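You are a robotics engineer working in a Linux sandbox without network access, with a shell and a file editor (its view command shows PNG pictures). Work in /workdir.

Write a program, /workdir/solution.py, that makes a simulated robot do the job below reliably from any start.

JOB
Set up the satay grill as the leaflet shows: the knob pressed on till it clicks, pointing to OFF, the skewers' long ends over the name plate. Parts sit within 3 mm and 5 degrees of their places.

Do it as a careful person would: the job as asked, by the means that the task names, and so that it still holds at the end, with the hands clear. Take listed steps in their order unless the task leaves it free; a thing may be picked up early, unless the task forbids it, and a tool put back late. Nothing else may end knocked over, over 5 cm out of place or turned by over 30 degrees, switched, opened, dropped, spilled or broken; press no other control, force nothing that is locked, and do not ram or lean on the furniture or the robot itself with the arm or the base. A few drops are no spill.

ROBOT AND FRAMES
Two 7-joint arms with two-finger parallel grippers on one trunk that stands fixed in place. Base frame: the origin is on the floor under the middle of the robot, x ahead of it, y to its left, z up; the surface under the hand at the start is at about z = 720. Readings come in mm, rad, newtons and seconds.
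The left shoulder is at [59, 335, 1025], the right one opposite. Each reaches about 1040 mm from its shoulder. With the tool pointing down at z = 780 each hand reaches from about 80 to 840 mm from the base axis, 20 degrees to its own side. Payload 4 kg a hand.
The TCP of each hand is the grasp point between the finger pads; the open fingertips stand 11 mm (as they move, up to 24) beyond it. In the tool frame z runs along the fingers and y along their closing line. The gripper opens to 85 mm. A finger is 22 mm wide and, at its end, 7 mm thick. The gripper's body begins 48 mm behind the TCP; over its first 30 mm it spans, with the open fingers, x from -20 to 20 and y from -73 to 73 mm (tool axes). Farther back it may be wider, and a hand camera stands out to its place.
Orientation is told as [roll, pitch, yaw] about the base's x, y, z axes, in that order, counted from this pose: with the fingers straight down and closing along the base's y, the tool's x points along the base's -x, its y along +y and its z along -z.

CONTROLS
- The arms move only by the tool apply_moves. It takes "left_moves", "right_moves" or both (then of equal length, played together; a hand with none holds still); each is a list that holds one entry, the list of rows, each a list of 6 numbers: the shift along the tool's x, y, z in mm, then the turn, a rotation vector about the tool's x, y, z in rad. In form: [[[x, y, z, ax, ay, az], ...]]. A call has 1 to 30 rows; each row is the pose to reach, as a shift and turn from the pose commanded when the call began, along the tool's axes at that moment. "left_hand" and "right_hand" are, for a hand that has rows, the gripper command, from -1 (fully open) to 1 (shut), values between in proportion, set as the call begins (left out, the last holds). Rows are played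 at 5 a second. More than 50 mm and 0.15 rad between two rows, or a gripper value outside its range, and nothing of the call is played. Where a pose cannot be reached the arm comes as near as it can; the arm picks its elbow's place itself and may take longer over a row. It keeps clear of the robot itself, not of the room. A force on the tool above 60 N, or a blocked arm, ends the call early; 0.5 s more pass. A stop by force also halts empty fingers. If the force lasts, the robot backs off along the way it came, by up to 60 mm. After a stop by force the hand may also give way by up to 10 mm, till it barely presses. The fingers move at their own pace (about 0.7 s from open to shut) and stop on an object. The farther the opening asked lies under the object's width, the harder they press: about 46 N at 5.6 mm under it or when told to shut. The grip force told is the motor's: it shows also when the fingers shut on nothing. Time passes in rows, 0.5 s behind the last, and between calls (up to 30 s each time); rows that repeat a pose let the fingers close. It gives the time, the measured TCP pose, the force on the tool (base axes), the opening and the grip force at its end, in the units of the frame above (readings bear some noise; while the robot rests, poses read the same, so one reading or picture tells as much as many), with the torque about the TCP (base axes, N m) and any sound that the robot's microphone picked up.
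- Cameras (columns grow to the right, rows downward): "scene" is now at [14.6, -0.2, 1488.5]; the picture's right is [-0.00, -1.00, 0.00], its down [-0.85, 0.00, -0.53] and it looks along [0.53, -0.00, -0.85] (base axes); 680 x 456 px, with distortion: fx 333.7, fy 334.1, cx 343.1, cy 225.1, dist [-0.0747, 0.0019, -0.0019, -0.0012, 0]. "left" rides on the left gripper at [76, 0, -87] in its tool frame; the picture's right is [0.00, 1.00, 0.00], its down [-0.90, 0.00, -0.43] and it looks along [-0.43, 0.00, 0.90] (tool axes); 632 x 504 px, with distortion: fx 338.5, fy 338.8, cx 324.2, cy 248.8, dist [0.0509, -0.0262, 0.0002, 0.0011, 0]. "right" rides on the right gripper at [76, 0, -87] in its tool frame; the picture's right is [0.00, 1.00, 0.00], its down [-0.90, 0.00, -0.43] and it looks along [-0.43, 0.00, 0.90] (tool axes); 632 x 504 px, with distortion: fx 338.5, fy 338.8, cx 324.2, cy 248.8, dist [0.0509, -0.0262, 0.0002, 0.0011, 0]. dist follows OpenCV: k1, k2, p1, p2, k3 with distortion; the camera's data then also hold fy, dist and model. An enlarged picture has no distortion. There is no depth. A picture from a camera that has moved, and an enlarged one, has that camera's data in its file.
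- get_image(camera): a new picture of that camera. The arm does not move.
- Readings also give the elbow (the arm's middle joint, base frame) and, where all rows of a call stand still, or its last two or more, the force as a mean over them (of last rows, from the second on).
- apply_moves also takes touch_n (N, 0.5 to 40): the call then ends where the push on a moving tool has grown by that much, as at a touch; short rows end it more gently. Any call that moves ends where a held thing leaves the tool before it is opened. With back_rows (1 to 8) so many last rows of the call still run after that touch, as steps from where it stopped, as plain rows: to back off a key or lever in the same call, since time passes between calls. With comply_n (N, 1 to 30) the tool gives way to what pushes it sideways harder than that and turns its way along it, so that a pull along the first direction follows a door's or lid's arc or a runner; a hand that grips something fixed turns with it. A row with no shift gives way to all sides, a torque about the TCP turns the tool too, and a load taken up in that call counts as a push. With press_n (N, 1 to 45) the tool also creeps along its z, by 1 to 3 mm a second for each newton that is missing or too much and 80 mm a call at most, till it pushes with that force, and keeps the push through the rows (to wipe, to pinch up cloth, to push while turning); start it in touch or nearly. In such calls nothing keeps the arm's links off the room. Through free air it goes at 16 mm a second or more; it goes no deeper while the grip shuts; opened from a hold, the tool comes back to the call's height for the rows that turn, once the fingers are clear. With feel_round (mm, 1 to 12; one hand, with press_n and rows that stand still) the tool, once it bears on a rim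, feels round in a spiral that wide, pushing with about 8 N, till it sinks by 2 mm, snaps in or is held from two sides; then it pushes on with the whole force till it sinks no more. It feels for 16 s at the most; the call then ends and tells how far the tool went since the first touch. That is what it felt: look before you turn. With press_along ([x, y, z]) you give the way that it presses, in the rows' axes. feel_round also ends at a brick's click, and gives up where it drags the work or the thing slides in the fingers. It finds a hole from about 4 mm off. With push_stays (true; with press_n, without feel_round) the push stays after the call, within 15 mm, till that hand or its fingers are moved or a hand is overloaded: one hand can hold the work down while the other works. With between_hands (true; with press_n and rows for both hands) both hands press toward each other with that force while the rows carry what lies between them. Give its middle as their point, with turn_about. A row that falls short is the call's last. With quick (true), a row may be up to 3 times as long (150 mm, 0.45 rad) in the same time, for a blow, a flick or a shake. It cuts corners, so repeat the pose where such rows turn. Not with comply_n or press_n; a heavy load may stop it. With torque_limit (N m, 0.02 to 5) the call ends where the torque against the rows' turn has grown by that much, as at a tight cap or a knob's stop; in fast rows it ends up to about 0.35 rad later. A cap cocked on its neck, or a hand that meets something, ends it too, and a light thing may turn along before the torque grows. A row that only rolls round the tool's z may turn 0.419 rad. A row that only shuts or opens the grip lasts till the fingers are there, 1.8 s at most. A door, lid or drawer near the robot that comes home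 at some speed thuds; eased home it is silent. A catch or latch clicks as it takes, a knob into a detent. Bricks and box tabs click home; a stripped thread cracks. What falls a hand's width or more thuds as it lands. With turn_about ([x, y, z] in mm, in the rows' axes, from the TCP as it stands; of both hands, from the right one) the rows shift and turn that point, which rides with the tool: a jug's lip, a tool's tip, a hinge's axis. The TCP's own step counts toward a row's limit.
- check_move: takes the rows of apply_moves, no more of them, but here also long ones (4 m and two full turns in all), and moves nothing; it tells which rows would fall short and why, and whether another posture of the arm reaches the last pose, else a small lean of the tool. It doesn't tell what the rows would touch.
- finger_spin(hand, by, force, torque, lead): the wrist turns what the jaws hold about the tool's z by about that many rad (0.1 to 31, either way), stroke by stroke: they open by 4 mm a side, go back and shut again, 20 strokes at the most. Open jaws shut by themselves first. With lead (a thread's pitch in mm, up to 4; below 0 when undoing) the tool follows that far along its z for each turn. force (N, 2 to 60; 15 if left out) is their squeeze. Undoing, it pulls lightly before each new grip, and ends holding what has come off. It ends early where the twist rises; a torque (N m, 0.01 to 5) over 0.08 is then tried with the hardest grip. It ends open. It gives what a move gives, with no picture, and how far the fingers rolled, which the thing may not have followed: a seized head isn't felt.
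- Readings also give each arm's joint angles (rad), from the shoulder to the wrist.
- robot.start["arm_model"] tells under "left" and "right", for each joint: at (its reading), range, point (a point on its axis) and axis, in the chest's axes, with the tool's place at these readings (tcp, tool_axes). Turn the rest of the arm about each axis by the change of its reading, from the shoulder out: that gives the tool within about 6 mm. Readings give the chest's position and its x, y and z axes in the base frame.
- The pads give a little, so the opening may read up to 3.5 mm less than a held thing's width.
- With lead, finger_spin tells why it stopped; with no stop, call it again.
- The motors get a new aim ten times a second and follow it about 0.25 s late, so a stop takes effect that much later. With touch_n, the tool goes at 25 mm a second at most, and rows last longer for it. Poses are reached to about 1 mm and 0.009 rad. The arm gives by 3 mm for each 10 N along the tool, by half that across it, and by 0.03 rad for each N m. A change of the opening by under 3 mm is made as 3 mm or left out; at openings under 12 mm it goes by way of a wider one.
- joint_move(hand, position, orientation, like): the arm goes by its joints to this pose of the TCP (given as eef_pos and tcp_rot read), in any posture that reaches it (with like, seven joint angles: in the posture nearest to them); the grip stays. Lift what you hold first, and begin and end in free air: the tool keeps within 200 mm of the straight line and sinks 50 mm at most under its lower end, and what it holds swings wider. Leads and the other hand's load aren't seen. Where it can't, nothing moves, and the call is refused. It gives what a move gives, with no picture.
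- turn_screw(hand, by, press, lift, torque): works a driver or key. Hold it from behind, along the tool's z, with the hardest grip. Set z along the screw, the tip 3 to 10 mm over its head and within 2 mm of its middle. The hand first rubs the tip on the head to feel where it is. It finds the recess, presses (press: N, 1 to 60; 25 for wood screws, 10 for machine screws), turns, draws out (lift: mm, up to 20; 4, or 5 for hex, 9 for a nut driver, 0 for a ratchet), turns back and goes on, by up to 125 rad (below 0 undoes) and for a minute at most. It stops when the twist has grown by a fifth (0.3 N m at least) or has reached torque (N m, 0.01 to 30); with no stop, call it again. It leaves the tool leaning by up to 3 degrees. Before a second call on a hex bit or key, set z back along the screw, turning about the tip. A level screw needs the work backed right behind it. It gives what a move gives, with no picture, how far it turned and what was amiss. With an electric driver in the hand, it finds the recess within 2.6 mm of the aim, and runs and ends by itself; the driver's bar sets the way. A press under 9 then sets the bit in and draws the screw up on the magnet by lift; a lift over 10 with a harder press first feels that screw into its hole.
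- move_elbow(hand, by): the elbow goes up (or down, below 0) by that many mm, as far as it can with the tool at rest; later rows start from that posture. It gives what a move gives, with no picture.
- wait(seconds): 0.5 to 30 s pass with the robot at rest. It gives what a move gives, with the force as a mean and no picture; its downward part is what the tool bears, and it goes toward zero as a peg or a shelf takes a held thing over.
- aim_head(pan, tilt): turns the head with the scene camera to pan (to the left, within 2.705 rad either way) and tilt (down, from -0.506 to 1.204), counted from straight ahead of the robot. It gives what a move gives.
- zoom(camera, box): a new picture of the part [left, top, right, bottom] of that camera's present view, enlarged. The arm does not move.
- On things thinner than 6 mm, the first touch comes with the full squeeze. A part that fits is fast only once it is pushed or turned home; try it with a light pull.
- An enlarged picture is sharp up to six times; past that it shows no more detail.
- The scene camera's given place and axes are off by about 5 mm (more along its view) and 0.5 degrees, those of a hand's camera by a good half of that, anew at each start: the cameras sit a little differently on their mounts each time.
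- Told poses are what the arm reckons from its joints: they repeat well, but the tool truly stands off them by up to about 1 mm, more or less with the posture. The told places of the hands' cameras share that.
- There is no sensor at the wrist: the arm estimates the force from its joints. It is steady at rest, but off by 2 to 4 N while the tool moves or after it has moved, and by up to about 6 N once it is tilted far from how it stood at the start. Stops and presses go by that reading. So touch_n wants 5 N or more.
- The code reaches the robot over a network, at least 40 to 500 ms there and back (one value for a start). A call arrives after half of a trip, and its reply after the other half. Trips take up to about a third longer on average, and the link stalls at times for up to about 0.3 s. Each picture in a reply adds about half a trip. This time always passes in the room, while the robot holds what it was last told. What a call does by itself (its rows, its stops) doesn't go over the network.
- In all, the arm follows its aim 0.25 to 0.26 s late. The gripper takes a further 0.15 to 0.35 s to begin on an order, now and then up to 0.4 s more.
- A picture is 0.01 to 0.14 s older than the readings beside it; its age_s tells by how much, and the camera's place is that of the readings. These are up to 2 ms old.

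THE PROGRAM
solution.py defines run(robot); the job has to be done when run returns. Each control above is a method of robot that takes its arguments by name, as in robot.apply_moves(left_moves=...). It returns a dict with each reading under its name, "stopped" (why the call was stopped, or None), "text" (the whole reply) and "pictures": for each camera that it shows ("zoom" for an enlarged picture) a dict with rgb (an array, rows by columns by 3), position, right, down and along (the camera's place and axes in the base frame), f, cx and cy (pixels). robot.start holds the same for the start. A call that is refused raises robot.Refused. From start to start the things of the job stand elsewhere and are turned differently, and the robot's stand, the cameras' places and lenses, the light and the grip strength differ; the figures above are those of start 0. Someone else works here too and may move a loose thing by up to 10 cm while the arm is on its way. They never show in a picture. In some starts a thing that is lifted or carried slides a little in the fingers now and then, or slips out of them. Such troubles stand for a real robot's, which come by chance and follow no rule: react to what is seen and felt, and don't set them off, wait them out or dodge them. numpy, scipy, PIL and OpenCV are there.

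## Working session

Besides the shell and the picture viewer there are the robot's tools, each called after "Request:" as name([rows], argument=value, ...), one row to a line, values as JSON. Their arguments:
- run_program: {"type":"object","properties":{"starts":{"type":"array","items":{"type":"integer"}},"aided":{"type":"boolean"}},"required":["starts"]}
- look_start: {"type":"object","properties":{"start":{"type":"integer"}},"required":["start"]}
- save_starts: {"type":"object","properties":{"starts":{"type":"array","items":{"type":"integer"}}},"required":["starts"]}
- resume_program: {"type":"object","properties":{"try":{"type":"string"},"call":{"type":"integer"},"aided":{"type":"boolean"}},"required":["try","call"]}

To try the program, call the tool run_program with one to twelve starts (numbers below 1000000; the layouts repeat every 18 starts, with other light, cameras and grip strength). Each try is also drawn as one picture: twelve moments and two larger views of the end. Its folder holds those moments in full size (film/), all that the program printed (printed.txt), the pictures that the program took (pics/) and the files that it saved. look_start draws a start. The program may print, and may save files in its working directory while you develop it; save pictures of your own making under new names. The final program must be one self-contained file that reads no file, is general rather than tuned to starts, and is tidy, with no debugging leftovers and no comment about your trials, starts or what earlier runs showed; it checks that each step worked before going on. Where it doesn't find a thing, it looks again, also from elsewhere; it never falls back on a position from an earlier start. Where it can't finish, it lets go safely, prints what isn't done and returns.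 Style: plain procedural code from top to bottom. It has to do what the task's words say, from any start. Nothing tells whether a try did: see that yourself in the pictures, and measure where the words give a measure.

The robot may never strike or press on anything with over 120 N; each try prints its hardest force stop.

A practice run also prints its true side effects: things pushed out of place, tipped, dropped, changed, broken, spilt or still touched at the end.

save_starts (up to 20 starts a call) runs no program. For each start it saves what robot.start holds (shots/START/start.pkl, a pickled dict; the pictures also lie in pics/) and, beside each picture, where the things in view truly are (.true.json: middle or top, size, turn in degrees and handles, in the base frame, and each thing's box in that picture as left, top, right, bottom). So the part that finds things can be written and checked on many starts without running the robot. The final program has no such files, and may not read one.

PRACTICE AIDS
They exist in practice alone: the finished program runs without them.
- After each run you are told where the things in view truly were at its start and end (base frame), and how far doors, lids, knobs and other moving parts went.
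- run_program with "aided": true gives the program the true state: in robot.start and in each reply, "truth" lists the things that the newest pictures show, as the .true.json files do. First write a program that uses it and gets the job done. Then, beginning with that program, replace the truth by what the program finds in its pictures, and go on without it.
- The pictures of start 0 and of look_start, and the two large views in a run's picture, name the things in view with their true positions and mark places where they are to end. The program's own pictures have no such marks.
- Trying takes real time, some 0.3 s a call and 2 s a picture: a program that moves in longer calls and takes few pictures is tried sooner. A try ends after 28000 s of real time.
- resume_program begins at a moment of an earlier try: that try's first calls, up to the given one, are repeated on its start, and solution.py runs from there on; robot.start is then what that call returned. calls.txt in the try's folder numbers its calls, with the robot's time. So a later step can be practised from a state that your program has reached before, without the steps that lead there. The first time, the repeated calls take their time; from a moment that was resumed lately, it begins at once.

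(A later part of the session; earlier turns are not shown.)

```bash
cd /workdir; cat dev/p5_motion.py dev/p6_calib.py
```

```text
# ---------------------------------------------------------------- moving the arms

WORLD = {}
DOWN = np.diag([-1.0, 1, -1])
CAMERA_PLACE = np.array([76.0, 0, -87])
CAMERA_AXIS = unit([-0.43, 0, 0.90])
OPEN = 85
OTHER = dict(left='right', right='left')
MOTOR_STEP = np.r_[1, 1, 1, np.radians([0.5, 0.5, 0.5])]


def ask(control, **arguments):
    reply = getattr(WORLD['robot'], control)(**arguments)
    WORLD['readings'].update(reply)
    WORLD['snapped'] |= bool(re.search('heard.*(snap|click)', reply['text']))
    return reply


def reading(hand, name):
    return np.array(WORLD['readings'][f'{hand}_{name}'], float)


def tool_pose(hand):
    return frame(reading(hand, 'eef_pos'), Rotation.from_euler('xyz', reading(hand, 'tcp_rot')).as_matrix() @ DOWN)


def gripper(opening):
    return hand_shape(int(round(float(opening))))


def measure_arms(start):
    """Each arm's joints and shoulder, the distance from TCP to wrist, and how near and far the wrist gets from the shoulder."""
    chest = frame(start['chest position'], np.transpose(start['chest axes']))
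    arms = {}
    for hand, arm in start['arm_model'].items():
        points = carry(chest, [*arm['point'], arm['tcp']])
        upper, fore, tool = np.linalg.norm(np.diff(points[1::2], axis=0), axis=1)
        arms[hand] = dict(points=points, axes=unit(arm['axis']) @ chest[:3, :3].T, at=np.array(arm['at']), limits=np.transpose(arm['range']),
                          tcp=chest @ frame(arm['tcp'], np.transpose(arm['tool_axes'])), shoulder=np.r_[points[0, :2], points[1, 2]],
                          tool=tool, span=upper + fore, fold=abs(upper + fore * np.exp(1j * arm['range'][3][1])))
    return arms


def wrist_offset(hand, pose):
    arm = WORLD['arms'][hand]
    return carry(pose, (0, 0, -arm['tool'])) - arm['shoulder']


def spare_reach(hand, pose):
    arm, distance = WORLD['arms'][hand], np.linalg.norm(wrist_offset(hand, pose))
    return min(arm['span'] - distance, distance - arm['fold'])


def arm_at(hand, joints):
    """The tool's pose and the elbow's distance from the wall, and how each of them changes (m, rad) with the joints."""
    arm, moved, points, axes = WORLD['arms'][hand], np.eye(4), [], []
    for point, axis, angle in zip(arm['points'], arm['axes'], joints - arm['at']):
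        points.append(carry(moved, point))
        axes.append(moved[:3, :3] @ axis)
        spin = cv2.Rodrigues(axis * angle)[0]
        moved = moved @ frame(point - spin @ point, spin)
    tool = moved @ arm['tcp']
    room = carry(inverse(WORLD['bench']), points[3])[1] - WALL
    room_rates = np.cross(axes, (points[3] - points) / 1000) @ WORLD['bench'][:3, 1] * (np.arange(7) < 3)
    return tool, room, np.c_[np.cross(axes, (tool[:3, 3] - points) / 1000), axes].T, room_rates


def postures(hand, poses, guided):
    """The joint angles along the poses, each with the elbow's room. By itself the arm moves as little as it can;
    guided, it also keeps its upper arm and forearm untwisted and its elbow off the wall."""
    joints, result = reading(hand, 'joint angles'), []
    for pose in poses:
        for _ in range(3):
            tool, room, rates, room_rates = arm_at(hand, joints)
            weights = np.r_[[1] * 6, [0.02] * 7, guided * np.array([0.01, 0.01, 0.005 * max(0, 160 - room)])]
            rows = np.r_[rates, np.eye(7), np.eye(7)[[2, 4]], [room_rates]]
            wanted = np.r_[difference(pose, tool) / np.repeat([1000, 1], 3), [0] * 7, -joints[[2, 4]], (160 - room) / 1000]
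            joints = joints + np.linalg.lstsq(rows * weights[:, None], wanted * weights, rcond=None)[0]
        result.append((joints, room))
    return result


def awkward(hand, joints, room):
    """Whether the elbow is near the wall, the wrist nearly straight, the arm twisted or the last joint at its end."""
    twisted = np.abs(joints[[2, 4]]).max() > 1.1
    return room < 100 or abs(joints[5]) < 0.2 or twisted or abs(joints[6]) > WORLD['arms'][hand]['limits'][1, 6] - 0.1


def coordinates(hand, pose, near=0):
    """A tool pose as place, yaw and lean (rad), and the wrist's twist from the middle of its range."""
    up = -pose[:3, 2]
    lean = unit([-up[1], up[0], 0]) * np.arccos(np.clip(up[2], -1, 1))
    upright = Rotation.from_rotvec(-lean).as_matrix() @ pose[:3, :3] @ DOWN
    x, y = wrist_offset(hand, pose)[:2]
    middle = np.arctan2(y, x) + np.pi
    twist = (np.radians(heading(upright)) - middle - near + np.pi) % (2 * np.pi) - np.pi + near
    return np.r_[pose[:3, 3], middle + twist, lean[:2]], np.degrees(twist)


def aim(hand):
    """The pose last asked of the tool."""
    return WORLD['aims'][hand]


def present_coordinates(hand):
    last_joint = reading(hand, 'joint angles')[6]
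    return coordinates(hand, aim(hand), last_joint if hand == 'right' else -last_joint)[0]


def pose_at(point):
    return frame(point[:3], (Rotation.from_rotvec([*point[4:], 0]) * Rotation.from_rotvec([0, 0, point[3]])).as_matrix() @ DOWN)


def play(hand, poses, opening=None, **options):
    """Run the tool through the poses, one a row; ends early if the robot stops or falls short."""
    if opening is not None:
        options[f'{hand}_hand'] = float(np.clip(1 - 2 * opening / OPEN, -1, 1))
    for first in range(0, len(poses), 30):
        batch = poses[first:first + 30]
        steps = [inverse(aim(hand)) @ pose for pose in batch]
        rows = [np.r_[step[:3, 3], Rotation.from_matrix(step[:3, :3]).as_rotvec()].tolist() for step in steps]
        reply = ask('apply_moves', **{f'{hand}_moves': [rows]}, **options)
        miss = np.abs(difference(batch[-1], tool_pose(hand)) / MOTOR_STEP).max()
        WORLD['aims'][hand] = tool_pose(hand) if reply['stopped'] or miss > 3 else batch[-1]
        if reply['stopped'] or miss > 10:
            break
    return reply


def gliding(hand, points, pace):
    """Rows through the points (see coordinates), easing in and out at each; pace is in mm a row."""
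    poses, here = [], present_coordinates(hand)
    for there in points:
        rows = max(np.linalg.norm(there[:3] - here[:3]) / pace, np.linalg.norm(there[3:] - here[3:]) / 0.14)
        count = int(np.ceil(rows)) + 2
        speeds = np.minimum(np.minimum(np.arange(count) + 1, np.arange(count)[::-1] + 0.5) / 2, 1)
        poses += [pose_at(here + part * (there - here)) for part in np.cumsum(speeds) / speeds.sum()]
        here = there
    return poses + poses[-1:] * 2


def straight(start, end, pace):
    """Rows from one pose to another nearby."""
    step = difference(end, start)
    count = int(np.ceil(np.linalg.norm(step * (1, 1, 1, 150, 150, 150)) / pace + 1e-6))
    return [nudged(start, step * k / count) for k in range(1, count + 1)]


def creep(hand, poses, pace=3, force=9):
    """Move slowly through the poses, ending at a touch; tells whether the way was free."""
    rows = [row for a, b in zip([aim(hand)] + poses, poses) for row in straight(a, b, pace)]
    return not play(hand, rows + rows[-1:] * 2, touch_n=force)['stopped']


def settle(hand, pose):
    """Creep to the pose and take up the whole motor steps by which the tool misses it; tells whether the way was free."""
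    for _ in range(3):
        if not creep(hand, [pose], 5, 12):
            return False
        miss = difference(pose, tool_pose(hand)) / MOTOR_STEP
        if np.abs(miss).max() <= 0.6:
            break
        WORLD['aims'][hand] = nudged(pose, -np.round(miss) * (np.abs(miss) > 0.6) * MOTOR_STEP)
    return True


def set_opening(hand, opening):
    play(hand, [aim(hand)] * 5, opening)


def obstacles(but=None):
    """Everything that stands on the bench, as shapes with poses."""
    return [(SHAPES['bench'], WORLD['bench'])] + things(but)


def things(but=None):
    """The grill, the parts, and a hand that waits in the way of the other."""
    parts = [(part['model'], part['pose']) for part in WORLD['parts'] if part is not but and part['pose'] is not None]
    hands = [(gripper(reading(hand, 'grip_width')), tool_pose(hand)) for hand in WORLD['waiting']]
    return [(SHAPES['grill'], WORLD['grill'])] + parts + hands


def route(hand, goal, opening, load=None):
    """The lowest clear way to a tool pose: up, across (turning evenly, late or early) and down."""
    here, there = present_coordinates(hand), coordinates(hand, goal)[0]
    around = obstacles(load)

    def gap_at(point):
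        pose = pose_at(point)
        gap = clearance(gripper(opening), pose, around)
        if load:
            gap = min(gap, clearance(SHAPES[load['kind']], pose @ load['held'], around))
        return min(gap, spare_reach(hand, pose) + 12)

    def gap_along(a, b, enough):
        least = 25
        for part in np.linspace(0, 1, 2 + int(np.linalg.norm((b - a) * (1, 1, 1, 130, 200, 200)) / 22)):
            least = min(least, gap_at(a + part * (b - a)))
            if least < enough:
                break
        return least

    wanted = min(16, gap_at(here) - 1, gap_at(there) - 1)
    if gap_along(here, there, wanted) >= max(wanted, 5):
        return [there]
    middle = carry(WORLD['bench'], (-130, 0, 0))
    best, best_gap = None, -np.inf
    for level in max(here[2], there[2]) + np.array([0, 15, 30, 50, 75, 105, 140]):
        over_here, over_there = np.r_[here[:2], level, here[3:]], np.r_[there[:2], level, there[3:]]
        ends = min(gap_along(here, over_here, -np.inf), gap_along(over_there, there, -np.inf)) - wanted + 16
        late, early = np.r_[(over_here[:3] + over_there[:3]) / 2, here[3:]], np.r_[(over_here[:3] + over_there[:3]) / 2, there[3:]]
        inward = [np.r_[middle[0], late[1], level, point[3:]] for point in (here, there)]
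        for between in ([], [late], [early], inward):
            way = [over_here, *between, over_there]
            gap = ends
            for a, b in zip(way, way[1:]):
                gap = min(gap, gap_along(a, b, best_gap))
            if gap > best_gap + 0.5:
                best, best_gap = way + [there], gap
            if best_gap >= 15:
                break
        if best_gap >= 15:
            break
    return [point for point, last in zip(best, [here] + best) if np.abs(point - last).max() > 0.01]


def guide(hand, poses):
    """Run the tool through the poses by short joint moves, in postures of the program's own choice."""
    poses = poses + poses[-1:] * 8
    last = reading(hand, 'joint angles')
    for k, (joints, _) in enumerate(postures(hand, poses, True)):
        if np.linalg.norm(joints - last) > 0.28 or k == len(poses) - 1:
            angles = Rotation.from_matrix(poses[k][:3, :3] @ DOWN).as_euler('xyz')
            try:
                reply = ask('joint_move', hand=hand, position=poses[k][:3, 3].tolist(), orientation=angles.tolist(), like=joints.tolist())
                WORLD['aims'][hand] = tool_pose(hand)
            except WORLD['robot'].Refused:
                reply = play(hand, straight(aim(hand), poses[k], 20))
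            last = joints
            if reply['stopped']:
                break
    return reply


def travel(hand, goal, opening=None, load=None, then=()):
    """Bring the tool to a pose through free air, ready to go on through further ones; tells whether it got there."""
    for fell_short in (False, True):
        poses = gliding(hand, route(hand, goal, max(reading(hand, 'grip_width'), opening or 0), load), 30 if load else 45)
        if fell_short or any(awkward(hand, *posture) for posture in postures(hand, poses + list(then), False)):
            if guide(hand, poses)['stopped']:
                return False
            poses = straight(aim(hand), goal, 12) + [goal] * 3
        if play(hand, poses, opening)['stopped']:
            return False
        miss = difference(goal, tool_pose(hand))
        if np.linalg.norm(miss[:3]) < 8 and np.linalg.norm(miss[3:]) < 0.06:
            return True
    return False


def park(hand):
    """Take the hand up and aside, out of the way of the head's camera and the other arm."""
    side = 1 if hand == 'left' else -1
    pose = frame((330, 25 + side * 325, 1000), turn('z', side * 90) @ DOWN)
    if WORLD['grill'] is None:
        return not play(hand, gliding(hand, [coordinates(hand, pose)[0]], 45))['stopped']
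    return travel(hand, pose, OPEN)


def look(hand):
    """A picture from the hand's camera, with the hand itself marked as in the way."""
    view = make_view(ask('get_image', camera=hand)['pictures'][hand], WORLD['mounts'][hand])
    view.update(tool=tool_pose(hand), opening=reading(hand, 'grip_width'))
    view['blockers'] = [(gripper(view['opening']), view['tool'])]
    return view


def viewpoint(hand, target, distance, axes):
    """A reachable, clear tool pose near the given orientation from which the camera looks at the target."""
    inward = np.cross((0, 0, 1), WORLD['arms'][hand]['shoulder'] - target)
    best, best_cost = None, np.inf
    for farther in (0, 30, 60, 100):
        for lean in (0, 8, 16, 24, 32, 42):
            leaning = turn(inward, lean) @ axes
            pose = frame(target - leaning @ (CAMERA_PLACE + (distance + farther) * CAMERA_AXIS), leaning)
            cost = farther / 3 + lean + 10 * max(0, 15 - spare_reach(hand, pose))
            if cost < best_cost:
                cost += 10 * max(0, 16 - clearance(gripper(OPEN), pose, obstacles()))
                if cost < best_cost:
                    best, best_cost = pose, cost
    return best


def look_at(hand, target, distance, axes):
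    travel(hand, viewpoint(hand, target, distance, axes), OPEN)
    return look(hand)


# ---------------------------------------------------------------- the grill's place and the cameras' mounts

def levelled(pose, height):
    return frame([*pose[:2, 3], height], turn('z', heading(pose)))


def spot_grill(view, middle, within, others=()):
    """The pose of the grill near a place, if the view shows it."""
    poses = spread_over(grid(middle, within, 8), turned('grill', 0, 30))
    likely, pose = search([view], [open_area(view, others)], 'grill', poses, others)[0]
    note('spot', None, likely, pose)
    return levelled(pose, middle[2]) if likely > 0.2 else None


def find_grill():
    """Look round with the head till it sees the grill."""
    for pan, tilt in ((0, 1.0), (0.4, 0.85), (-0.4, 0.85)):
        ask('aim_head', pan=pan, tilt=tilt)
        view = make_view(ask('get_image', camera='scene')['pictures']['scene'])
        WORLD['grill'] = WORLD['bench'] = spot_grill(view, carry(frame(axes=turn('z', np.degrees(pan))), (650, 0, BOARD_LEVEL)), 360)
        if WORLD['grill'] is not None:
            return True
    return False


def fit_mount(sightings, grill, height_doubt):
    """The camera's mount and the level grill's pose that explain where the camera saw the grill from its told poses."""
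    def unpack(x):
        return nudged(np.eye(4), x[:6]), nudged(grill, np.r_[x[6:9], 0, 0, x[9]])

    def misfit(x):
        mount, pose = unpack(x)
        misses = [difference(told @ mount @ seen, pose) / np.repeat([0.5, 0.0012], 3) for told, seen in sightings]
        return np.concatenate(misses + [x / np.r_[[2.5] * 3, [0.005] * 3, 20, 20, height_doubt, 0.05]])

    return unpack(least_squares(misfit, np.zeros(10), loss='soft_l1', f_scale=2).x)


def calibrate(hand):
    """Look at the grill from several places and sides, to learn its pose and how the hand's camera sits.
    The pictures tell heights least well, so the table's given height counts where they bear it out."""
    side, model, sightings = (1 if hand == 'left' else -1), SHAPES['grill'], []
    for yaw, pitch, x, y in ((135, 25, 0, 0), (90, 0, 0, 60), (180, 0, -40, 140), (180, 25, -40, -60), (270, 0, 0, 0),
                             (225, 20, 0, 0), (180, 10, 0, -100), (120, 10, 0, -60)):
        axes = WORLD['grill'][:3, :3] @ turn('z', side * yaw) @ turn('y', pitch) @ DOWN
        view = look_at(hand, carry(WORLD['grill'], (x, side * y - 20, 70)), 290, axes)
        pose = WORLD['grill'] if sightings else spot_grill(view, WORLD['grill'][:3, 3], 120)
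        if pose is not None:
            pose = align([view], model, align([view], model, pose, (5, 5, 2.5, 0.3, 0.3, 0.7)), (1.5, 1.5, 1.5, 0.4, 0.4, 0.4))
            note('sight', None, agreement([view], model, pose), pose)
            if agreement([view], model, pose)[0] > 0.45:
                sightings.append((view['told'], inverse(view['pose']) @ pose))
                mount, WORLD['grill'] = fit_mount(sightings, levelled(pose, WORLD['grill'][2, 3]), 3)
        if len(sightings) == 5:
            break
    if len(sightings) < 3:
        return False
    if abs(WORLD['grill'][2, 3] - BOARD_LEVEL) < 5:
        mount, WORLD['grill'] = fit_mount(sightings, levelled(WORLD['grill'], BOARD_LEVEL), 0.1)
    WORLD['mounts'][hand], WORLD['bench'] = mount, WORLD['grill']
    note('cal', None, hand)
    return True


def grill_in(view, part, pose):
    """The grill's pose as this view has it, with the part at the given pose; a shifted grill takes its fitted parts along."""
    model, doubt, around = SHAPES['grill'], (1.2, 1.2, 0.5, 0.05, 0.05, 0.25), [(SHAPES[part['kind']], pose)] + things(part)[1:]
    grill = align([view], model, WORLD['grill'], doubt, around)
    if agreement([view], model, grill, around)[0] < 0.33:
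        found = spot_grill(view, WORLD['grill'][:3, 3], 120, around[:1])
        grill = WORLD['grill'] if found is None else align([view], model, found, doubt, around[:1])
    if np.linalg.norm(grill[:3, 3] - WORLD['grill'][:3, 3]) > 3:
        note('GRILL MOVED', part, difference(grill, WORLD['grill']))
        for other in WORLD['parts']:
            if other['fitted'] and other is not part:
                other['pose'] = grill @ inverse(WORLD['grill']) @ other['pose']
        WORLD['grill'] = grill
    note('grill', part, view, grill, around)
    return grill
```

```bash
cd /workdir; cat dev/p7_plan.py
```

```text
# ---------------------------------------------------------------- planning grasps

# width: between the pads; floor: the fingertips' lowest level; spots: places along x, with their costs;
# round: any roll about x holds; distance: from which the part is looked at; sure: the likeness that a sighting needs;
# stations: heights over its seat to check at; entry: the way down from the last station, as (shift along the grill's x,
# height, degrees of roll about the grill's y).
KINDS = dict(
    liner=dict(hand='right', width=12, floor=6, spots={0: 0, 20: 6, -20: 6}, round=False, distance=220, sure=0.5,
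               stations=(78,), entry=[(0, 20, 0)]),
    burner=dict(hand='right', width=16, floor=-7, spots={20: 0, 0: 4, 40: 5, -20: 12}, round=True, distance=230, sure=0.38,
                stations=(60, 20), entry=[(0, 15, 0)]),
    tent=dict(hand='right', width=6, floor=18.5, spots={0: 0}, round=False, distance=190, sure=0.38,
              stations=(42,), entry=[(2, 40, -10), (2, 32, -10), (-0.6, 21, -10), (-0.4, 12, -10), (0, 4, 0)]),
    rail=dict(hand='right', width=10, floor=4, spots={0: 0, 25: 8, -25: 8, 70: 30, -70: 30}, round=False, distance=230, sure=0.33,
              stations=(22,), entry=[(0, 16, 0)]),
    knob=dict(hand='right', width=12, floor=14.5, spots={0: 0}, round=False, distance=170, sure=0.33,
              stations=(20,), entry=[(0, 15, 0)]),
    skewer=dict(hand='left', width=3.5, floor=-6, spots={83: 0, 95: 6}, round=True, distance=210, sure=0.45,
                stations=(24,), entry=[(0, 14, 0)]))

# How a long part that has fallen over is taken by an end: the places along x, the height of the grip's middle,
# how far the fingertips go past that, and the widths when it stands and when it lies on its side.
ENDS = dict(rail=dict(spots=(-129.5, 129.5), middle=3.85, depth=2.5, widths=(12.9, 7.7)),
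            burner=dict(spots=(-55, 85), middle=0, depth=5, widths=(16, 16)))
PASSING_PLACE = (470, 0, BOARD_LEVEL + 190)


def parts_list():
    """The parts in the leaflet's order, each with its seat in the grill's frame."""
    across, back = turn('z', -90), turn('z', 180)
    seats = ([('liner', frame((0, 0, 20), across)), ('burner', frame((0, 0, 50), across))]
             + [('tent', frame((0, y, 58), across)) for y in (84, 0, -84)]
             + [('rail', frame((x, 0, 85), across)) for x in (62, -62)]
             + [('knob', frame((-60, -172.2, 80.5)))]
             + [('skewer', frame((0, y, 102), back)) for y in (-95, -57, -19, 19, 57, 95)])
    return [dict(KINDS[kind], kind=kind, model=SHAPES[kind], seat=seat, pose=None, held=None, fast=False, fitted=False) for kind, seat in seats]


def twins(kind, pose):
    """The poses in which the part looks and fits the same."""
    return [pose, pose @ frame(axes=turn('z', 180))] if kind in SYMMETRIC else [pose]


def grip_pose(kind, spot, side, lean, roll):
    """The tool's pose in the part's frame: its camera towards side * x, leaning about the closing line, rolled about x."""
    about = KINDS[kind]
    axes = turn('y', lean) @ turn('z', 90 + 90 * side) @ DOWN
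    centre = 0 if about['round'] else about['floor'] + 6
    tips = (spot, 0, about['floor'] - centre + 7 * abs(np.sin(np.radians(lean))))
    return frame((0, 0, centre), turn('x', roll)) @ frame(tips, axes) @ frame((0, 0, -fingertip(about['width'])))


def strain(hand, pose, rise):
    """A cost for tool poses near the end of the arm's reach or the wrist's range."""
    spare = min(spare_reach(hand, near) for near in (pose, shifted(pose, (0, 0, rise)), pose @ frame((0, 0, -rise))))
    twist = abs(coordinates(hand, pose)[1])
    return 0.5 * max(0, 30 - spare) + 20 * max(0, 10 - spare) + 0.04 * twist + 0.4 * max(0, twist - 135) + 3 * max(0, twist - 160)


def crowding(gap):
    return 1.5 * max(0, 5 - gap) + 30 * max(0, 1.5 - gap)


def clearest(options, width, around):
    """Of the options (cost, tool's pose to take, grip, part's pose at the end) the cheapest that leaves the hand room, or None."""
    best, best_cost = None, 150
    for cost, take, grip, end in sorted(options, key=lambda option: option[0]):
        if cost >= best_cost:
            break
        for margin in (11, 7):
            opening = width + margin
            total = cost + (11 - margin) + crowding(min(clearance(gripper(opening), take @ frame((0, 0, -back)), around) for back in (0, 12)))
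            if total < best_cost:
                total += crowding(clearance(gripper(width + 8), end @ grip, around))
            if total < best_cost:
                best, best_cost = dict(take=take, grip=grip, end=end, width=width, opening=opening, cost=total), total
    return best


def plan_grasp(part):
    """The best way to take the part so that it can be set into its seat, or None."""
    kind, hand = part['kind'], part['hand']
    if kind in ENDS and abs(roll_of(part['pose'])) > 45 and not WORLD['waiting']:
        return None
    options = []
    for spot, side, lean, roll in itertools.product(part['spots'], (1, -1), (0, 10, -10, 20, -20, 30, -30), (0, 8, -8, 16, -16, 24, -24)):
        take = part['pose'] @ grip_pose(kind, spot, side, lean, roll)
        grip = grip_pose(kind, spot, side, lean, roll if part['round'] else 0)
        cost = part['spots'][spot] + 0.5 * abs(lean) + (0.3 if part['round'] else 0.8) * abs(roll) + strain(hand, take, 40)
        cost += {'burner': 10, 'knob': 15, 'skewer': 60}.get(kind, 0) * (side != (-1 if kind == 'skewer' else 1))
        for end in twins(kind, WORLD['grill'] @ part['seat']):
            options.append((cost + strain(hand, end @ grip, part['stations'][0]), take, grip, end))
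    return clearest(options, part['width'], obstacles(part))


def plan_passing(part):
    """The best way to take the part by an end and hold it out, half righted, toward the other hand, or None."""
    about, hand, fallen = ENDS[part['kind']], part['hand'], roll_of(part['pose'])
    roll = fallen if part['round'] else 90 * np.round(fallen / 90)
    width, options = about['widths'][int(roll / 90) % 2], []
    for spot, lean, slant in itertools.product(about['spots'], (0, 15, -15, 30, -30), (0, 11, -11)):
        tips = frame((0, 0, 7 * abs(np.sin(np.radians(lean))) - about['depth']), turn('y', lean) @ turn('z', 90 - 90 * np.sign(spot)) @ DOWN)
        take, grip = [frame((spot, 0, about['middle']), turn('x', by - roll)) @ tips @ frame((0, 0, -fingertip(width)))
                      for by in (slant, slant * part['round'])]
        for yaw in (0, 180):
            end = frame(PASSING_PLACE, turn('z', yaw) @ turn('x', roll / 2))
            away = (end @ grip)[1, 2] * (1 if hand == 'left' else -1) > 0.25
            cost = 0.3 * abs(lean) + 0.4 * abs(slant) + strain(hand, part['pose'] @ take, 40) + strain(hand, end @ grip, 0) + 200 * away
            options.append((cost, part['pose'] @ take, grip, end))
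    return clearest(options, width, obstacles(part))


def sits(part, grill, slack):
    """Whether the part is in its seat, within the slack in mm and 1.6 times as many degrees."""
    misses = np.array([difference(inverse(end) @ part['pose'], np.eye(4)) for end in twins(part['kind'], grill @ part['seat'])])
    misses *= (1, 1, 0.5, 0, 1, 1) if part['kind'] == 'skewer' else 1
    return any(np.linalg.norm(miss[:3]) < slack and np.linalg.norm(miss[3:]) < np.radians(1.6 * slack) for miss in misses)


# ---------------------------------------------------------------- finding the parts

# Where each hand looks to see its share of the bench: the tool's yaw, and the place in the bench's frame.
SURVEY = dict(left=[(180, -170, 300), (135, -120, 200)], right=[(180, -190, 0), (180, -190, -320), (110, -120, -320)])


def table_area(view):
    """1 for the pixels that look at the table rather than past its front edge."""
    height, width = view['rgb'].shape[:2]
    camera = inverse(WORLD['bench']) @ view['pose']
    rays = np.dstack([*np.meshgrid(range(width), range(height)), np.ones((height, width))]) @ np.linalg.inv(view['lens']).T @ camera[:3, :3].T
    x = camera[0, 3] + rays[..., 0] * camera[2, 3] / np.maximum(-rays[..., 2], 1e-6)
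    return np.float32(x > TABLE[0][0] - 5)


def on_bench(views, kind, others, middle, within, count=1):
    """The best fits of parts that stand about a place on the bench, beside the other things, or else lie there fallen."""
    masks, fits = [open_area(view, others) * table_area(view) for view in views], []
    for guise in (kind, 'fallen_' + kind, 'leaning_' + kind):
        if guise in SHAPES and sum(likely > KINDS[kind]['sure'] for likely, _ in fits) < count:
            level, leaning = [painted(views, masks, guise, WORLD['bench'] @ poses(guise, middle, within)) for poses in (lying, tipped)]
            fits += search(views, masks, guise, np.r_[spread_over(level[:, :3, 3], turned(guise)), leaning], others, count)
    return apart(kind, fits, count)


def survey(hand):
    """Look over the bench for this hand's parts whose place is unknown; tells whether all were found."""
    for swing in (0, 25, -25):
        views = [look_at(hand, carry(WORLD['bench'], (x, y, 10)), 390, WORLD['bench'][:3, :3] @ turn('z', yaw + swing) @ turn('y', 20) @ DOWN)
                 for yaw, x, y in SURVEY[hand]]
        for kind, about in KINDS.items():
            missing = [part for part in WORLD['parts'] if part['kind'] == kind and part['hand'] == hand and part['pose'] is None]
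            fits = on_bench(views, kind, things(), (0, 0, 0), 520, len(missing)) if missing else []
            note('survey', None, kind, fits)
            poses = [pose for likely, pose in fits if likely > 0.6 * about['sure']]
            for part, pose in zip(missing, sorted(poses, key=lambda pose: pose[0, 3])):
                part['pose'] = pose
        if all(part['pose'] is not None for part in WORLD['parts'] if part['hand'] == hand):
            return True
    return False


def in_grill(pose):
    x, y = carry(inverse(WORLD['grill']), pose[:3, 3])[:2]
    return abs(x) < 75 and -210 < y < 140


def find(views, part):
    """The part's best fit, as (likeness, pose): where it was, on the bench round about, or askew in the grill."""
    kind, pose, others = part['kind'], part['pose'], things(part)
    masks = [open_area(view, [(model, where) for model, where in others if model is part['model']]) for view in views]
    fits = best_fits(views, kind, [pose] if in_grill(pose) else [], [pose], others)
    if in_grill(pose):
        fits += search(views, masks, kind, spread_over(grid(pose[:3, 3], 24, 4), turned(kind, heading(pose), 12)), others)
    if not in_grill(pose) or max(likely for likely, _ in fits) < part['sure']:
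        fits += on_bench(views, kind, others, carry(inverse(WORLD['bench']), pose[:3, 3]), 130)
    if max(likely for likely, _ in fits) < part['sure']:
        places = np.concatenate([grid([*pose[:2, 3], WORLD['grill'][2, 3] + z], 72, 6) for z in part['seat'][2, 3] + np.array([0, 10, 25])])
        fits += search(views, masks, kind, painted(views, masks, kind, spread_over(places, turned(kind))), others)
    return max(fits, key=lambda fit: fit[0])


def close_look(part, swing):
    """A picture of the part with the hand turned as for taking it, or swung from there toward the wrist's middle."""
    hand, plan = part['hand'], None if sits(part, WORLD['grill'], 6) else plan_grasp(part)
    pose = plan['take'] if plan else pose_at(present_coordinates(hand) * (1, 1, 1, 1, 0, 0))
    axes = turn('z', -np.copysign(swing, coordinates(hand, pose)[1])) @ pose[:3, :3]
    return look_at(hand, carry(part['pose'], part['model']['box'].mean(0)), part['distance'], axes)


def locate(part):
    """Look at the part, also from elsewhere, till its pose is sure; gives the last view, or None."""
    for need in (1, 0.8):
        views = []
        for swing in (0, 35, 70) if part['pose'] is not None else ():
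            views = views[-1:] + [close_look(part, swing)]
            likely, pose = find(views, part)
            note('found', part, views[-1], pose, likely)
            if likely > 0.6 * part['sure']:
                as_expected = np.linalg.norm(pose[:3, 3] - part['pose'][:3, 3]) < 25 and angle_between(pose[:3, 2], (0, 0, 1)) < 4
                part.update(pose=pose, likeness=likely)
                if likely > need * part['sure'] and (as_expected or len(views) > 1):
                    return views[-1]
        part['pose'] = None
        if need == 1:
            survey(part['hand'])
    return None
```

```bash
cd /workdir; cat dev/p8_flow.py; cat dev/x_debug.py dev/x_drop2.py dev/r0.py dev/r2.py
```

```text
# ---------------------------------------------------------------- picking up and setting down

HOVER = 42


def grips(hand):
    return reading(hand, 'grip_width') > 1.4


def let_go(part):
    """Open the fingers a little and draw them out along their own line."""
    hand, part['held'] = part['hand'], None
    set_opening(hand, part['width'] + 9)
    creep(hand, [aim(hand) @ frame((0, 0, -HOVER))], 6, 15)


def follow_hold(part, view):
    """Learn from the picture how the part lies in the fingers now, unmoved or slid down; tells whether it is seen there."""
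    if not grips(part['hand']):
        note('LOST', part)
        return False
    model, others, last = part['model'], things(part), view['tool'] @ part['held']
    roll = 2 if part['kind'] == 'burner' else 0.1
    if part['kind'] == 'skewer':
        fits = [align([view], model, last, (0.3, 0.7, 0.3, roll, 0.2, 0.3), others)]
    else:
        fits = [refine([view], model, last, (0.6, 0.6, 0.8, roll, 0.6, 0.2), others),
                align([view], model, shifted(last, (0, 0, -5)), (0.6, 0.7, 4, roll, 0.6, 0.2), others),
                align([view], model, shifted(last, (0, 0, -3)), (1.5, 0.7, 4, roll, 3, 0.2), others)]
    scores = [agreement([view], model, pose, others)[0] - 0.04 * (k > 0) for k, pose in enumerate(fits)]
    note('held', part, view, fits[np.argmax(scores)], scores)
    if max(scores) > 0.2:
        part['held'] = inverse(view['tool']) @ fits[np.argmax(scores)]
    return max(scores) > 0.2


def pick(part, plan, need):
    """Close the fingers on the part, if a last look shows it with the needed share of its likeness; tells whether they hold it."""
    hand, grip, others = part['hand'], inverse(part['pose']) @ plan['take'], things(part)
    set_opening(hand, plan['opening'])
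    if not travel(hand, plan['take'] @ frame((0, 0, -HOVER)), plan['opening'], then=[plan['take']]):
        return False
    view = look(hand)
    pose = align([view], part['model'], part['pose'], (1, 1, 0.4, 0.2, 0.2, 0.3), others)
    note('hover', part, view, pose, likeness([view], part['kind'], pose, others))
    if likeness([view], part['kind'], pose, others) < need * part['likeness']:
        note('MOVED at hover', part)
        return False
    take = pose @ grip
    if settle(hand, take @ frame((0, 0, -24))):
        creep(hand, [take], 4)
    off = (inverse(take) @ tool_pose(hand))[:3, 3]
    if off[2] > -3:
        set_opening(hand, 0)
        if grips(hand) and abs(reading(hand, 'grip_width') - plan['width']) < 2.5:
            part.update(pose=pose, held=inverse(plan['grip'] @ frame(off * (1, 0, 1))))
            return True
        set_opening(hand, plan['opening'])
    note('NOT gripped', part, off)
    creep(hand, [aim(hand) @ frame((0, 0, -HOVER))], 6, 15)
    return False


def over_seat(part, grill, shift, height, roll):
    """The tool's pose for the held part over its seat."""
    seat = part['seat']
    return grill @ frame(seat[:3, 3] + (shift, 0, height), turn('y', roll) @ seat[:3, :3]) @ inverse(part['held'])


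def hold_over(part, grill, height):
    """Bring the held part over its seat and look at both; gives the grill's pose, or None if something is amiss."""
    hand = part['hand']
    for _ in range(3):
        goal = over_seat(part, grill, 0, height, 0)
        if np.linalg.norm(difference(goal, aim(hand)) * np.repeat([1, 150], 3)) < 60:
            creep(hand, [goal], 5)
        elif not travel(hand, goal, load=part):
            return None
        view = look(hand)
        if not follow_hold(part, view):
            return None
        before, grill = grill, grill_in(view, part, view['tool'] @ part['held'])
        if np.linalg.norm(grill[:3, 3] - before[:3, 3]) < 5:
            return grill
    return None


def press_home(hand):
    """Push the knob down its shaft, ever harder, till it is heard to snap on."""
    for force in (20, 32, 45):
        if not WORLD['snapped']:
            play(hand, [aim(hand)] * 10, press_n=force, press_along=(-aim(hand)[2, :3]).tolist())
    if not WORLD['snapped']:
        start = aim(hand)
        rows = straight(start, shifted(start, (0, 0, -16)), 2)
        play(hand, rows + rows[-1:] * 4 + rows[::-2] + [start])


def deliver(part):
    """Lift the held part, carry it over its seat and lower it in; tells whether it can be let go of where it is."""
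    hand, grill = part['hand'], WORLD['grill']
    if not creep(hand, [shifted(aim(hand), (0, 0, HOVER))], 5, 12):
        part['fast'] = grips(hand) and sits(part, grill, 4)
        note('NOT lifted', part)
        return False
    if not follow_hold(part, look(hand)):
        return False
    for attempt in range(4):
        for height in part['stations'][-1 if attempt else 0:]:
            grill = hold_over(part, grill, height)
            if grill is None:
                return False
        way = [over_seat(part, grill, *point) for point in part['entry'] + [(0, -0.5, 0)]]
        WORLD['snapped'] = False
        if settle(hand, way[0]):
            creep(hand, way[1:])
        rest = tool_pose(hand)[2, 3] - way[-1][2, 3] - 0.5
        note('down', part, inverse(grill @ part['seat']) @ tool_pose(hand) @ part['held'])
        if not grips(hand):
            return False
        if rest < (4 if part['kind'] == 'knob' else 2.5):
            if part['kind'] == 'knob':
                press_home(hand)
                part['fast'] = WORLD['snapped']
            part['pose'] = grill @ part['seat']
            return True
        creep(hand, [pose for pose in way[:0:-1] if pose[2, 3] > aim(hand)[2, 3]] + way[:1], 5, 15)
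    return False


def set_down(part):
    """Lower the part till it touches, if possible where it was taken from; a lost part is reckoned to lie below the hand."""
    hand = part['hand']
    if grips(hand):
        above = shifted(part['pose'] @ inverse(part['held']), (0, 0, HOVER))
        if np.linalg.norm(above[:2, 3] - aim(hand)[:2, 3]) > 5:
            travel(hand, above, load=part)
    if grips(hand):
        creep(hand, [shifted(aim(hand), (0, 0, WORLD['bench'][2, 3] - 25 - (aim(hand) @ part['held'])[2, 3]))], 4)
    part['pose'] = tool_pose(hand) @ part['held']
    if not grips(hand):
        part['pose'][2, 3] = WORLD['grill'][2, 3] + (part['seat'][2, 3] if in_grill(part['pose']) else RESTING_HEIGHT.get(part['kind'], 0))


def take_over(part):
    """Let the other hand look at the part that is held out and take it as its seat needs; tells whether it has it."""
    giver, taker = part['hand'], OTHER[part['hand']]
    WORLD['waiting'] = [giver]
    part['pose'] = tool_pose(giver) @ part['held']
    passed = dict(part, hand=taker)
    part['pose'] = None
    view = close_look(passed, 0)
    passed['likeness'], passed['pose'] = best_fits([view], part['kind'], [], [passed['pose']], things())[0]
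    note('offered', passed, view, passed['pose'], passed['likeness'], tool_pose(giver) @ part['held'])
    plan = plan_grasp(passed) if passed['likeness'] > 0.5 * part['sure'] else None
    note('plan', part, plan)
    taken = plan is not None and pick(passed, plan, 0.5)
    if taken:
        let_go(part)
        part.update(passed, seat=inverse(WORLD['grill']) @ plan['end'])
    WORLD['waiting'] = [part['hand']]
    part['pose'] = passed['pose']
    park(OTHER[part['hand']])
    WORLD['waiting'] = []
    return taken


def pass_over(part, plan):
    """Carry a part that is held by an end clear of the grill and pass it to the other hand; tells whether that has it."""
    hand, lay = part['hand'], part['pose']
    raised = shifted(aim(hand), (0, 0, HOVER))
    away = WORLD['grill'][:3, 0] * np.copysign(25, carry(inverse(WORLD['grill']), lay[:3, 3])[0])
    offered = creep(hand, [raised, shifted(raised, away)], 5, 12) and travel(hand, plan['end'] @ plan['grip'], load=part)
    taken = offered and grips(hand) and take_over(part)
    part['pose'] = WORLD['grill'] @ part['seat'] if taken else lay
    return taken


def seated(part, view, slack):
    """Whether the view shows the part in its seat; a knob has to be fast on its shaft."""
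    if part['kind'] == 'knob':
        return part['fast'] and sits(part, grill_in(view, part, part['pose']), 4)
    return in_grill(part['pose']) and sits(part, grill_in(view, part, part['pose']), slack)


def fit_part(part):
    """Bring one part to its seat, checking with the camera after each go; tells whether it sits."""
    for attempt in range(7):
        view = locate(part)
        if view is None:
            return False
        note('located', part, inverse(WORLD['grill'] @ part['seat']) @ part['pose'])
        if seated(part, view, min(3, 1.9 + 0.3 * attempt)):
            return True
        direct = plan_grasp(part)
        plan = plan_passing(part) if direct is None and part['kind'] in ENDS else direct
        note('plan', part, plan)
        if plan is None or attempt == 6:
            return False
        if pick(part, plan, 0.65 - 0.1 * attempt):
            if direct:
                part['seat'] = inverse(WORLD['grill']) @ plan['end']
            if not ((direct or pass_over(part, plan)) and deliver(part)):
                set_down(part)
            let_go(part)
    return False


# ---------------------------------------------------------------- the job

def set_up_grill():
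    """Do the leaflet's steps in their order; gives what went wrong, or None."""
    if not (park('right') and park('left')):
        return 'an arm could not get out of the way'
    if not find_grill():
        return 'the grill was not found'
    for hand, other in (('left', 'right'), ('right', 'left')):
        if not (park(other) and calibrate(hand)):
            return f'the {hand} hand got no clear sight of the grill'
        survey(hand)
    busy = 'right'
    for part in WORLD['parts']:
        if part['hand'] != busy and not park(busy):
            return f'the {busy} arm could not get out of the way'
        part['fitted'] = fit_part(part)
        busy = part['hand']
        if not part['fitted']:
            return f"a {part['kind']} could not be fitted"
    view = look_at(busy, carry(WORLD['grill'], (-20, 0, 100)), 260, WORLD['grill'][:3, :3] @ turn('z', 180) @ turn('y', 15) @ DOWN)
    for part in WORLD['parts']:
        if part['kind'] == 'skewer':
            part['pose'] = find([view], part)[1]
            note('final', part, inverse(WORLD['grill'] @ part['seat']) @ part['pose'])
            part['fitted'] = seated(part, view, 3) or fit_part(part)
    return None if all(part['fitted'] for part in WORLD['parts']) else 'a skewer has left its place'


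def run(robot):
    WORLD.update(robot=robot, readings=dict(robot.start), arms=measure_arms(robot.start), parts=parts_list(),
                 grill=None, bench=None, snapped=False, waiting=[], mounts=dict(left=np.eye(4), right=np.eye(4)))
    WORLD['aims'] = {hand: tool_pose(hand) for hand in ('left', 'right')}
    try:
        trouble = set_up_grill()
    except robot.Refused as refusal:
        trouble = f'the robot refused a move ({refusal})'
    for part in WORLD['parts']:
        if part['held'] is not None:
            set_down(part)
            let_go(part)
    for hand in ('left', 'right'):
        park(hand)
    if trouble:
        print(f'Not done: {trouble}. Still to fit:', ', '.join(part['kind'] for part in WORLD['parts'] if not part['fitted']))
    else:
        print('Done: the grill is set up as the leaflet shows.')

import pickle,time
LOG=[]
import builtins
LOGF=[]
def print(*a,loud=False):
    if not LOGF: LOGF.append(open('log.txt','w'))
    builtins.print(*a,file=LOGF[0],flush=True)
    if loud or (a and isinstance(a[0],str) and re.match('NOT|MOVED|Not|Done|.* LOST|.* SLID|.* NOT|.* MOVED',a[0])): builtins.print(*[str(x)[:90] for x in a])
NAMES={'drip liner':'liner','burner tube':'burner','flame tent':'tent','notched rail':'rail','grill knob':'knob','satay skewer':'skewer','grill body':'grill'}
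_ask=ask
def ask(control,**a):
    r=_ask(control,**a)
    extra=[l for l in r['text'].split('\n') if not l.startswith(('t:','left_','right_','chest','head pan','left joints','right joints'))]
    if control=='apply_moves':
        h='left' if 'left_moves' in a else 'right'
        print(f"   [{r['t']:.1f}] {h} n={len(a[h+'_moves'][0])} { {k:(round(v,2) if isinstance(v,float) else v) for k,v in a.items() if not k.endswith('moves')} } pos",r[h+'_eef_pos'],'rot',r[h+'_tcp_rot'],'F',r[h+'_wrist_force'],'w',r[h+'_grip_width'],r[h+'_grasp_force'],'elb',r[h+'_elbow'][1],'q',np.round(r[h+'_joint angles'],2),extra or '')
    elif control=='joint_move': h=a['hand'];print(f"   [{r['t']:.1f}] joint_move",h,np.round(a['position'],1),r[h+'_eef_pos'],'like',np.round(a['like'],2),np.round(r[h+'_joint angles'],2),r[h+'_elbow'],extra)
    elif control not in('get_image','zoom'): print('   ',control,a,extra)
    for l in extra:
        if re.search('leant|blocked|thud',l): print('NOTE',r.get('t'),l)
    if r.get('pictures'):
        for c,p in r['pictures'].items():
            LOG.append(dict(p,cam=a.get('camera',c),st={k:v for k,v in WORLD['readings'].items() if k not in('pictures','text','truth','arm_model')},truth=r.get('truth'),tag='',
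              parts=[{k:v for k,v in q.items() if k!='model'} for q in WORLD['parts']],grill=WORLD.get('grill'),mounts=dict(WORLD['mounts'])))
    return r
def truth_pose(t,tiltdir=0):
    k=NAMES[t['name']];off=dict(liner=(0,0,-9),burner=(-.5,0,3),tent=(0,0,-16),rail=(0,0,-13),knob=(0,0,-14),skewer=(-19.4,0,0),grill=(0,40,-49))[k]
    return frame(t['centre'],turn([np.cos(tiltdir),np.sin(tiltdir),0],0 if k=='skewer' else t['tilt'])@turn('z',t['yaw']+dict(skewer=-90,grill=90,knob=90).get(k,0)))@frame(off)
def truths(kind):
    T=WORLD['readings'].get('truth') or []
    if isinstance(T,dict): T=T['things']
    return [t for t in T if NAMES.get(t['name'])==kind]
def fmt(p): return f"{p[:3,3].round(1)} yaw {heading(p):.2f} tilt {angle_between(p[:3,2],(0,0,1)):.1f}"
def fd(d): return f"{d[:3].round(2)} {np.degrees(d[3:]).round(2)}"
def local(p,o): return difference(inverse(o)@p,np.eye(4))
def near_truth(kind,p):
    c=carry(p,SHAPES[kind]['box'].mean(0));ts=truths(kind)
    if not ts: return ''
    t=min(ts,key=lambda t:np.linalg.norm(t['centre']-c));return f"est-truth {(c-t['centre']).round(1)} truth {t['centre']} {t['yaw']} {t['tilt']}"
def note(what,part,*a):
    kind=part['kind'] if part else ''
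    if LOG and what in('hover','held','grill','found','offered'):
        LOG[-1]['tag']+=f' {kind} {what}';LOG[-1].setdefault('fits',{})[what]=(kind,a[1],[i for i,p in enumerate(WORLD['parts']) if p['seat'] is part['seat']][0])
    head=f"{kind} {what} #{len(LOG)-1}"
    if what=='cal': print(head,a[0],fmt(WORLD['grill']),fd(difference(WORLD['mounts'][a[0]],np.eye(4))))
    elif what in('spot','sight'): print(head,np.round(a[0],2),fmt(a[1]))
    elif what=='survey':
        for l,p in a[1]: print(head,a[0],round(l,2),fmt(inverse(WORLD['grill'])@p),near_truth(a[0],p))
    elif what=='found':
        d=local(a[1],part['pose']);print(head,round(a[2],2),fd(d),near_truth(kind,a[1]))
        if np.linalg.norm(d[:3])>8 or a[2]<part['sure']: print(kind+' MOVED or unsure',len(LOG)-1,round(a[2],2),fd(d))
    elif what=='offered': print(head,round(a[2],2),fd(local(a[1],a[3])),near_truth(kind,a[1]),loud=True)
    elif what=='hover': print(head,fd(local(a[1],part['pose'])),round(a[2],2),round(a[2]/part['likeness'],2),near_truth(kind,a[1]))
    elif what=='held':
        d=local(a[1],a[0]['tool']@part['held'])
        if np.linalg.norm(d[:3])>2.5 or np.linalg.norm(d[3:])>.05: print(kind+' SLID',len(LOG)-1,fd(d))
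        print(head,fd(d),np.round(a[2],2),near_truth(kind,a[1]))
    elif what=='grill': print(head,fd(local(a[1],WORLD['grill'])),np.round(agreement([a[0]],SHAPES['grill'],a[1],a[2]),2))
    elif what in('located','final'): print('==',head,fd(local(a[0],np.eye(4))),'cpu',round(time.process_time()-T0[0],1))
    elif what in('down','pressed'): print(head,fd(local(a[0],np.eye(4))))
    elif what=='plan': print(head,a[0] and (round(a[0]['cost'],1),fd(difference(a[0]['take'],frame(axes=DOWN))),a[0]['opening']))
    else: print(head,*a)
T0=[0]
_run=run
def run(robot):
    np.set_printoptions(suppress=True,linewidth=200);T0[0]=time.process_time()
    try: _run(robot)
    finally: pickle.dump(LOG,open('log.pkl','wb'))

def set_up_grill():
    park('right');park('left');find_grill();calibrate('left');park('left');calibrate('right');survey('right')
    rng=np.random.default_rng(int(abs(WORLD['robot'].start['left_eef_pos'][0])*10))
    global deliver
    plain=deliver;todo={}
    def deliver(part):
        hand=part['hand']
        if id(part) not in todo: return plain(part)
        h,roll=todo.pop(id(part));creep(hand,[shifted(aim(hand),(0,0,42))],5,12)
        up=shifted(aim(hand),(0,0,h-42));P=up@part['held'];goal=P@frame(axes=turn('x',roll-roll_of(P)))@inverse(part['held'])
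        play(hand,straight(aim(hand),goal,15)+[goal]*2)
        set_opening(hand,part['width']+10);set_opening(hand,0);print('DROPPED',part['kind'],round(h),round(roll),loud=True)
        return False
    for i in (1,5,6):
        part=WORLD['parts'][i]
        todo[id(part)]=(rng.uniform(70,110),rng.choice([-1,1])*rng.uniform(15,25)) if i>1 else (rng.uniform(45,90),rng.choice([-1,1])*rng.uniform(30,45))
        part['fitted']=fit_part(part);print('FITTED',part['kind'],part['fitted'],part['hand'],loud=True)
        if part['hand']=='left': park('left')
    return 'test'
exec(open('/workdir/dev/s1.py').read().split("if __name__")[0]);load('p6_calib','p7_plan')
def note(*a): pass
def world(p):
    WORLD.update(waiting=[],grill=p['grill'],bench=p['grill'],parts=[dict(q,model=SHAPES[q['kind']]) for q in p['parts']])
exec(open("/workdir/dev/r0.py").read());exec(open('/workdir/dev/r8.py').read().split('\n',1)[1].split('if __name')[0])
CASES+=[('014_start48',(13,14),5,(469,17,740),-91,101),('014_start47',(19,20),5,(508,19,740),-90,-101),('014_start49',(19,20),5,(609,20,740),-90,-101),('014_start48',(29,30),1,(437,29,759),-90,-68),('015_start46',(16,17),1,(439,-70,759),-90,-68)]
for r,ids,k,c,yaw,roll in CASES[int(sys.argv[1])::2]:
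    L=pickle.load(open(f'/workdir/runs/{r}/log.pkl','rb'))
    for i in ids:
        p=L[i];world(p);v=hv(p,p['mounts']);t=time.time();P=true_pose(c,yaw,roll)
        part=min((q for q in WORLD['parts'] if q['kind']==('burner' if k==1 else 'rail') and not q['fitted']),key=lambda q:0 if q['pose'] is None else np.linalg.norm(q['pose'][:3,3]-P[:3,3]) ) if '014' not in r else WORLD['parts'][p['part']]
        if '013' in r or '015_start47' in r: part=WORLD['parts'][6]
        if '015_start47' in r: WORLD['parts'][5]['pose']=None
        part['pose']=frame((c[0]+(25 if roll>0 else -25),c[1]+5,735+24*(k==1)),turn('z',-90)@turn('x',10))
        f,Q=find([v],part);d=carry(Q,(0,0,13*(k>1)))-c
        print(r[-7:],i,f"{f:.2f} off {d.round()} yaw {heading(Q):.0f} roll {roll_of(Q):.0f}",round(time.time()-t,1))
```

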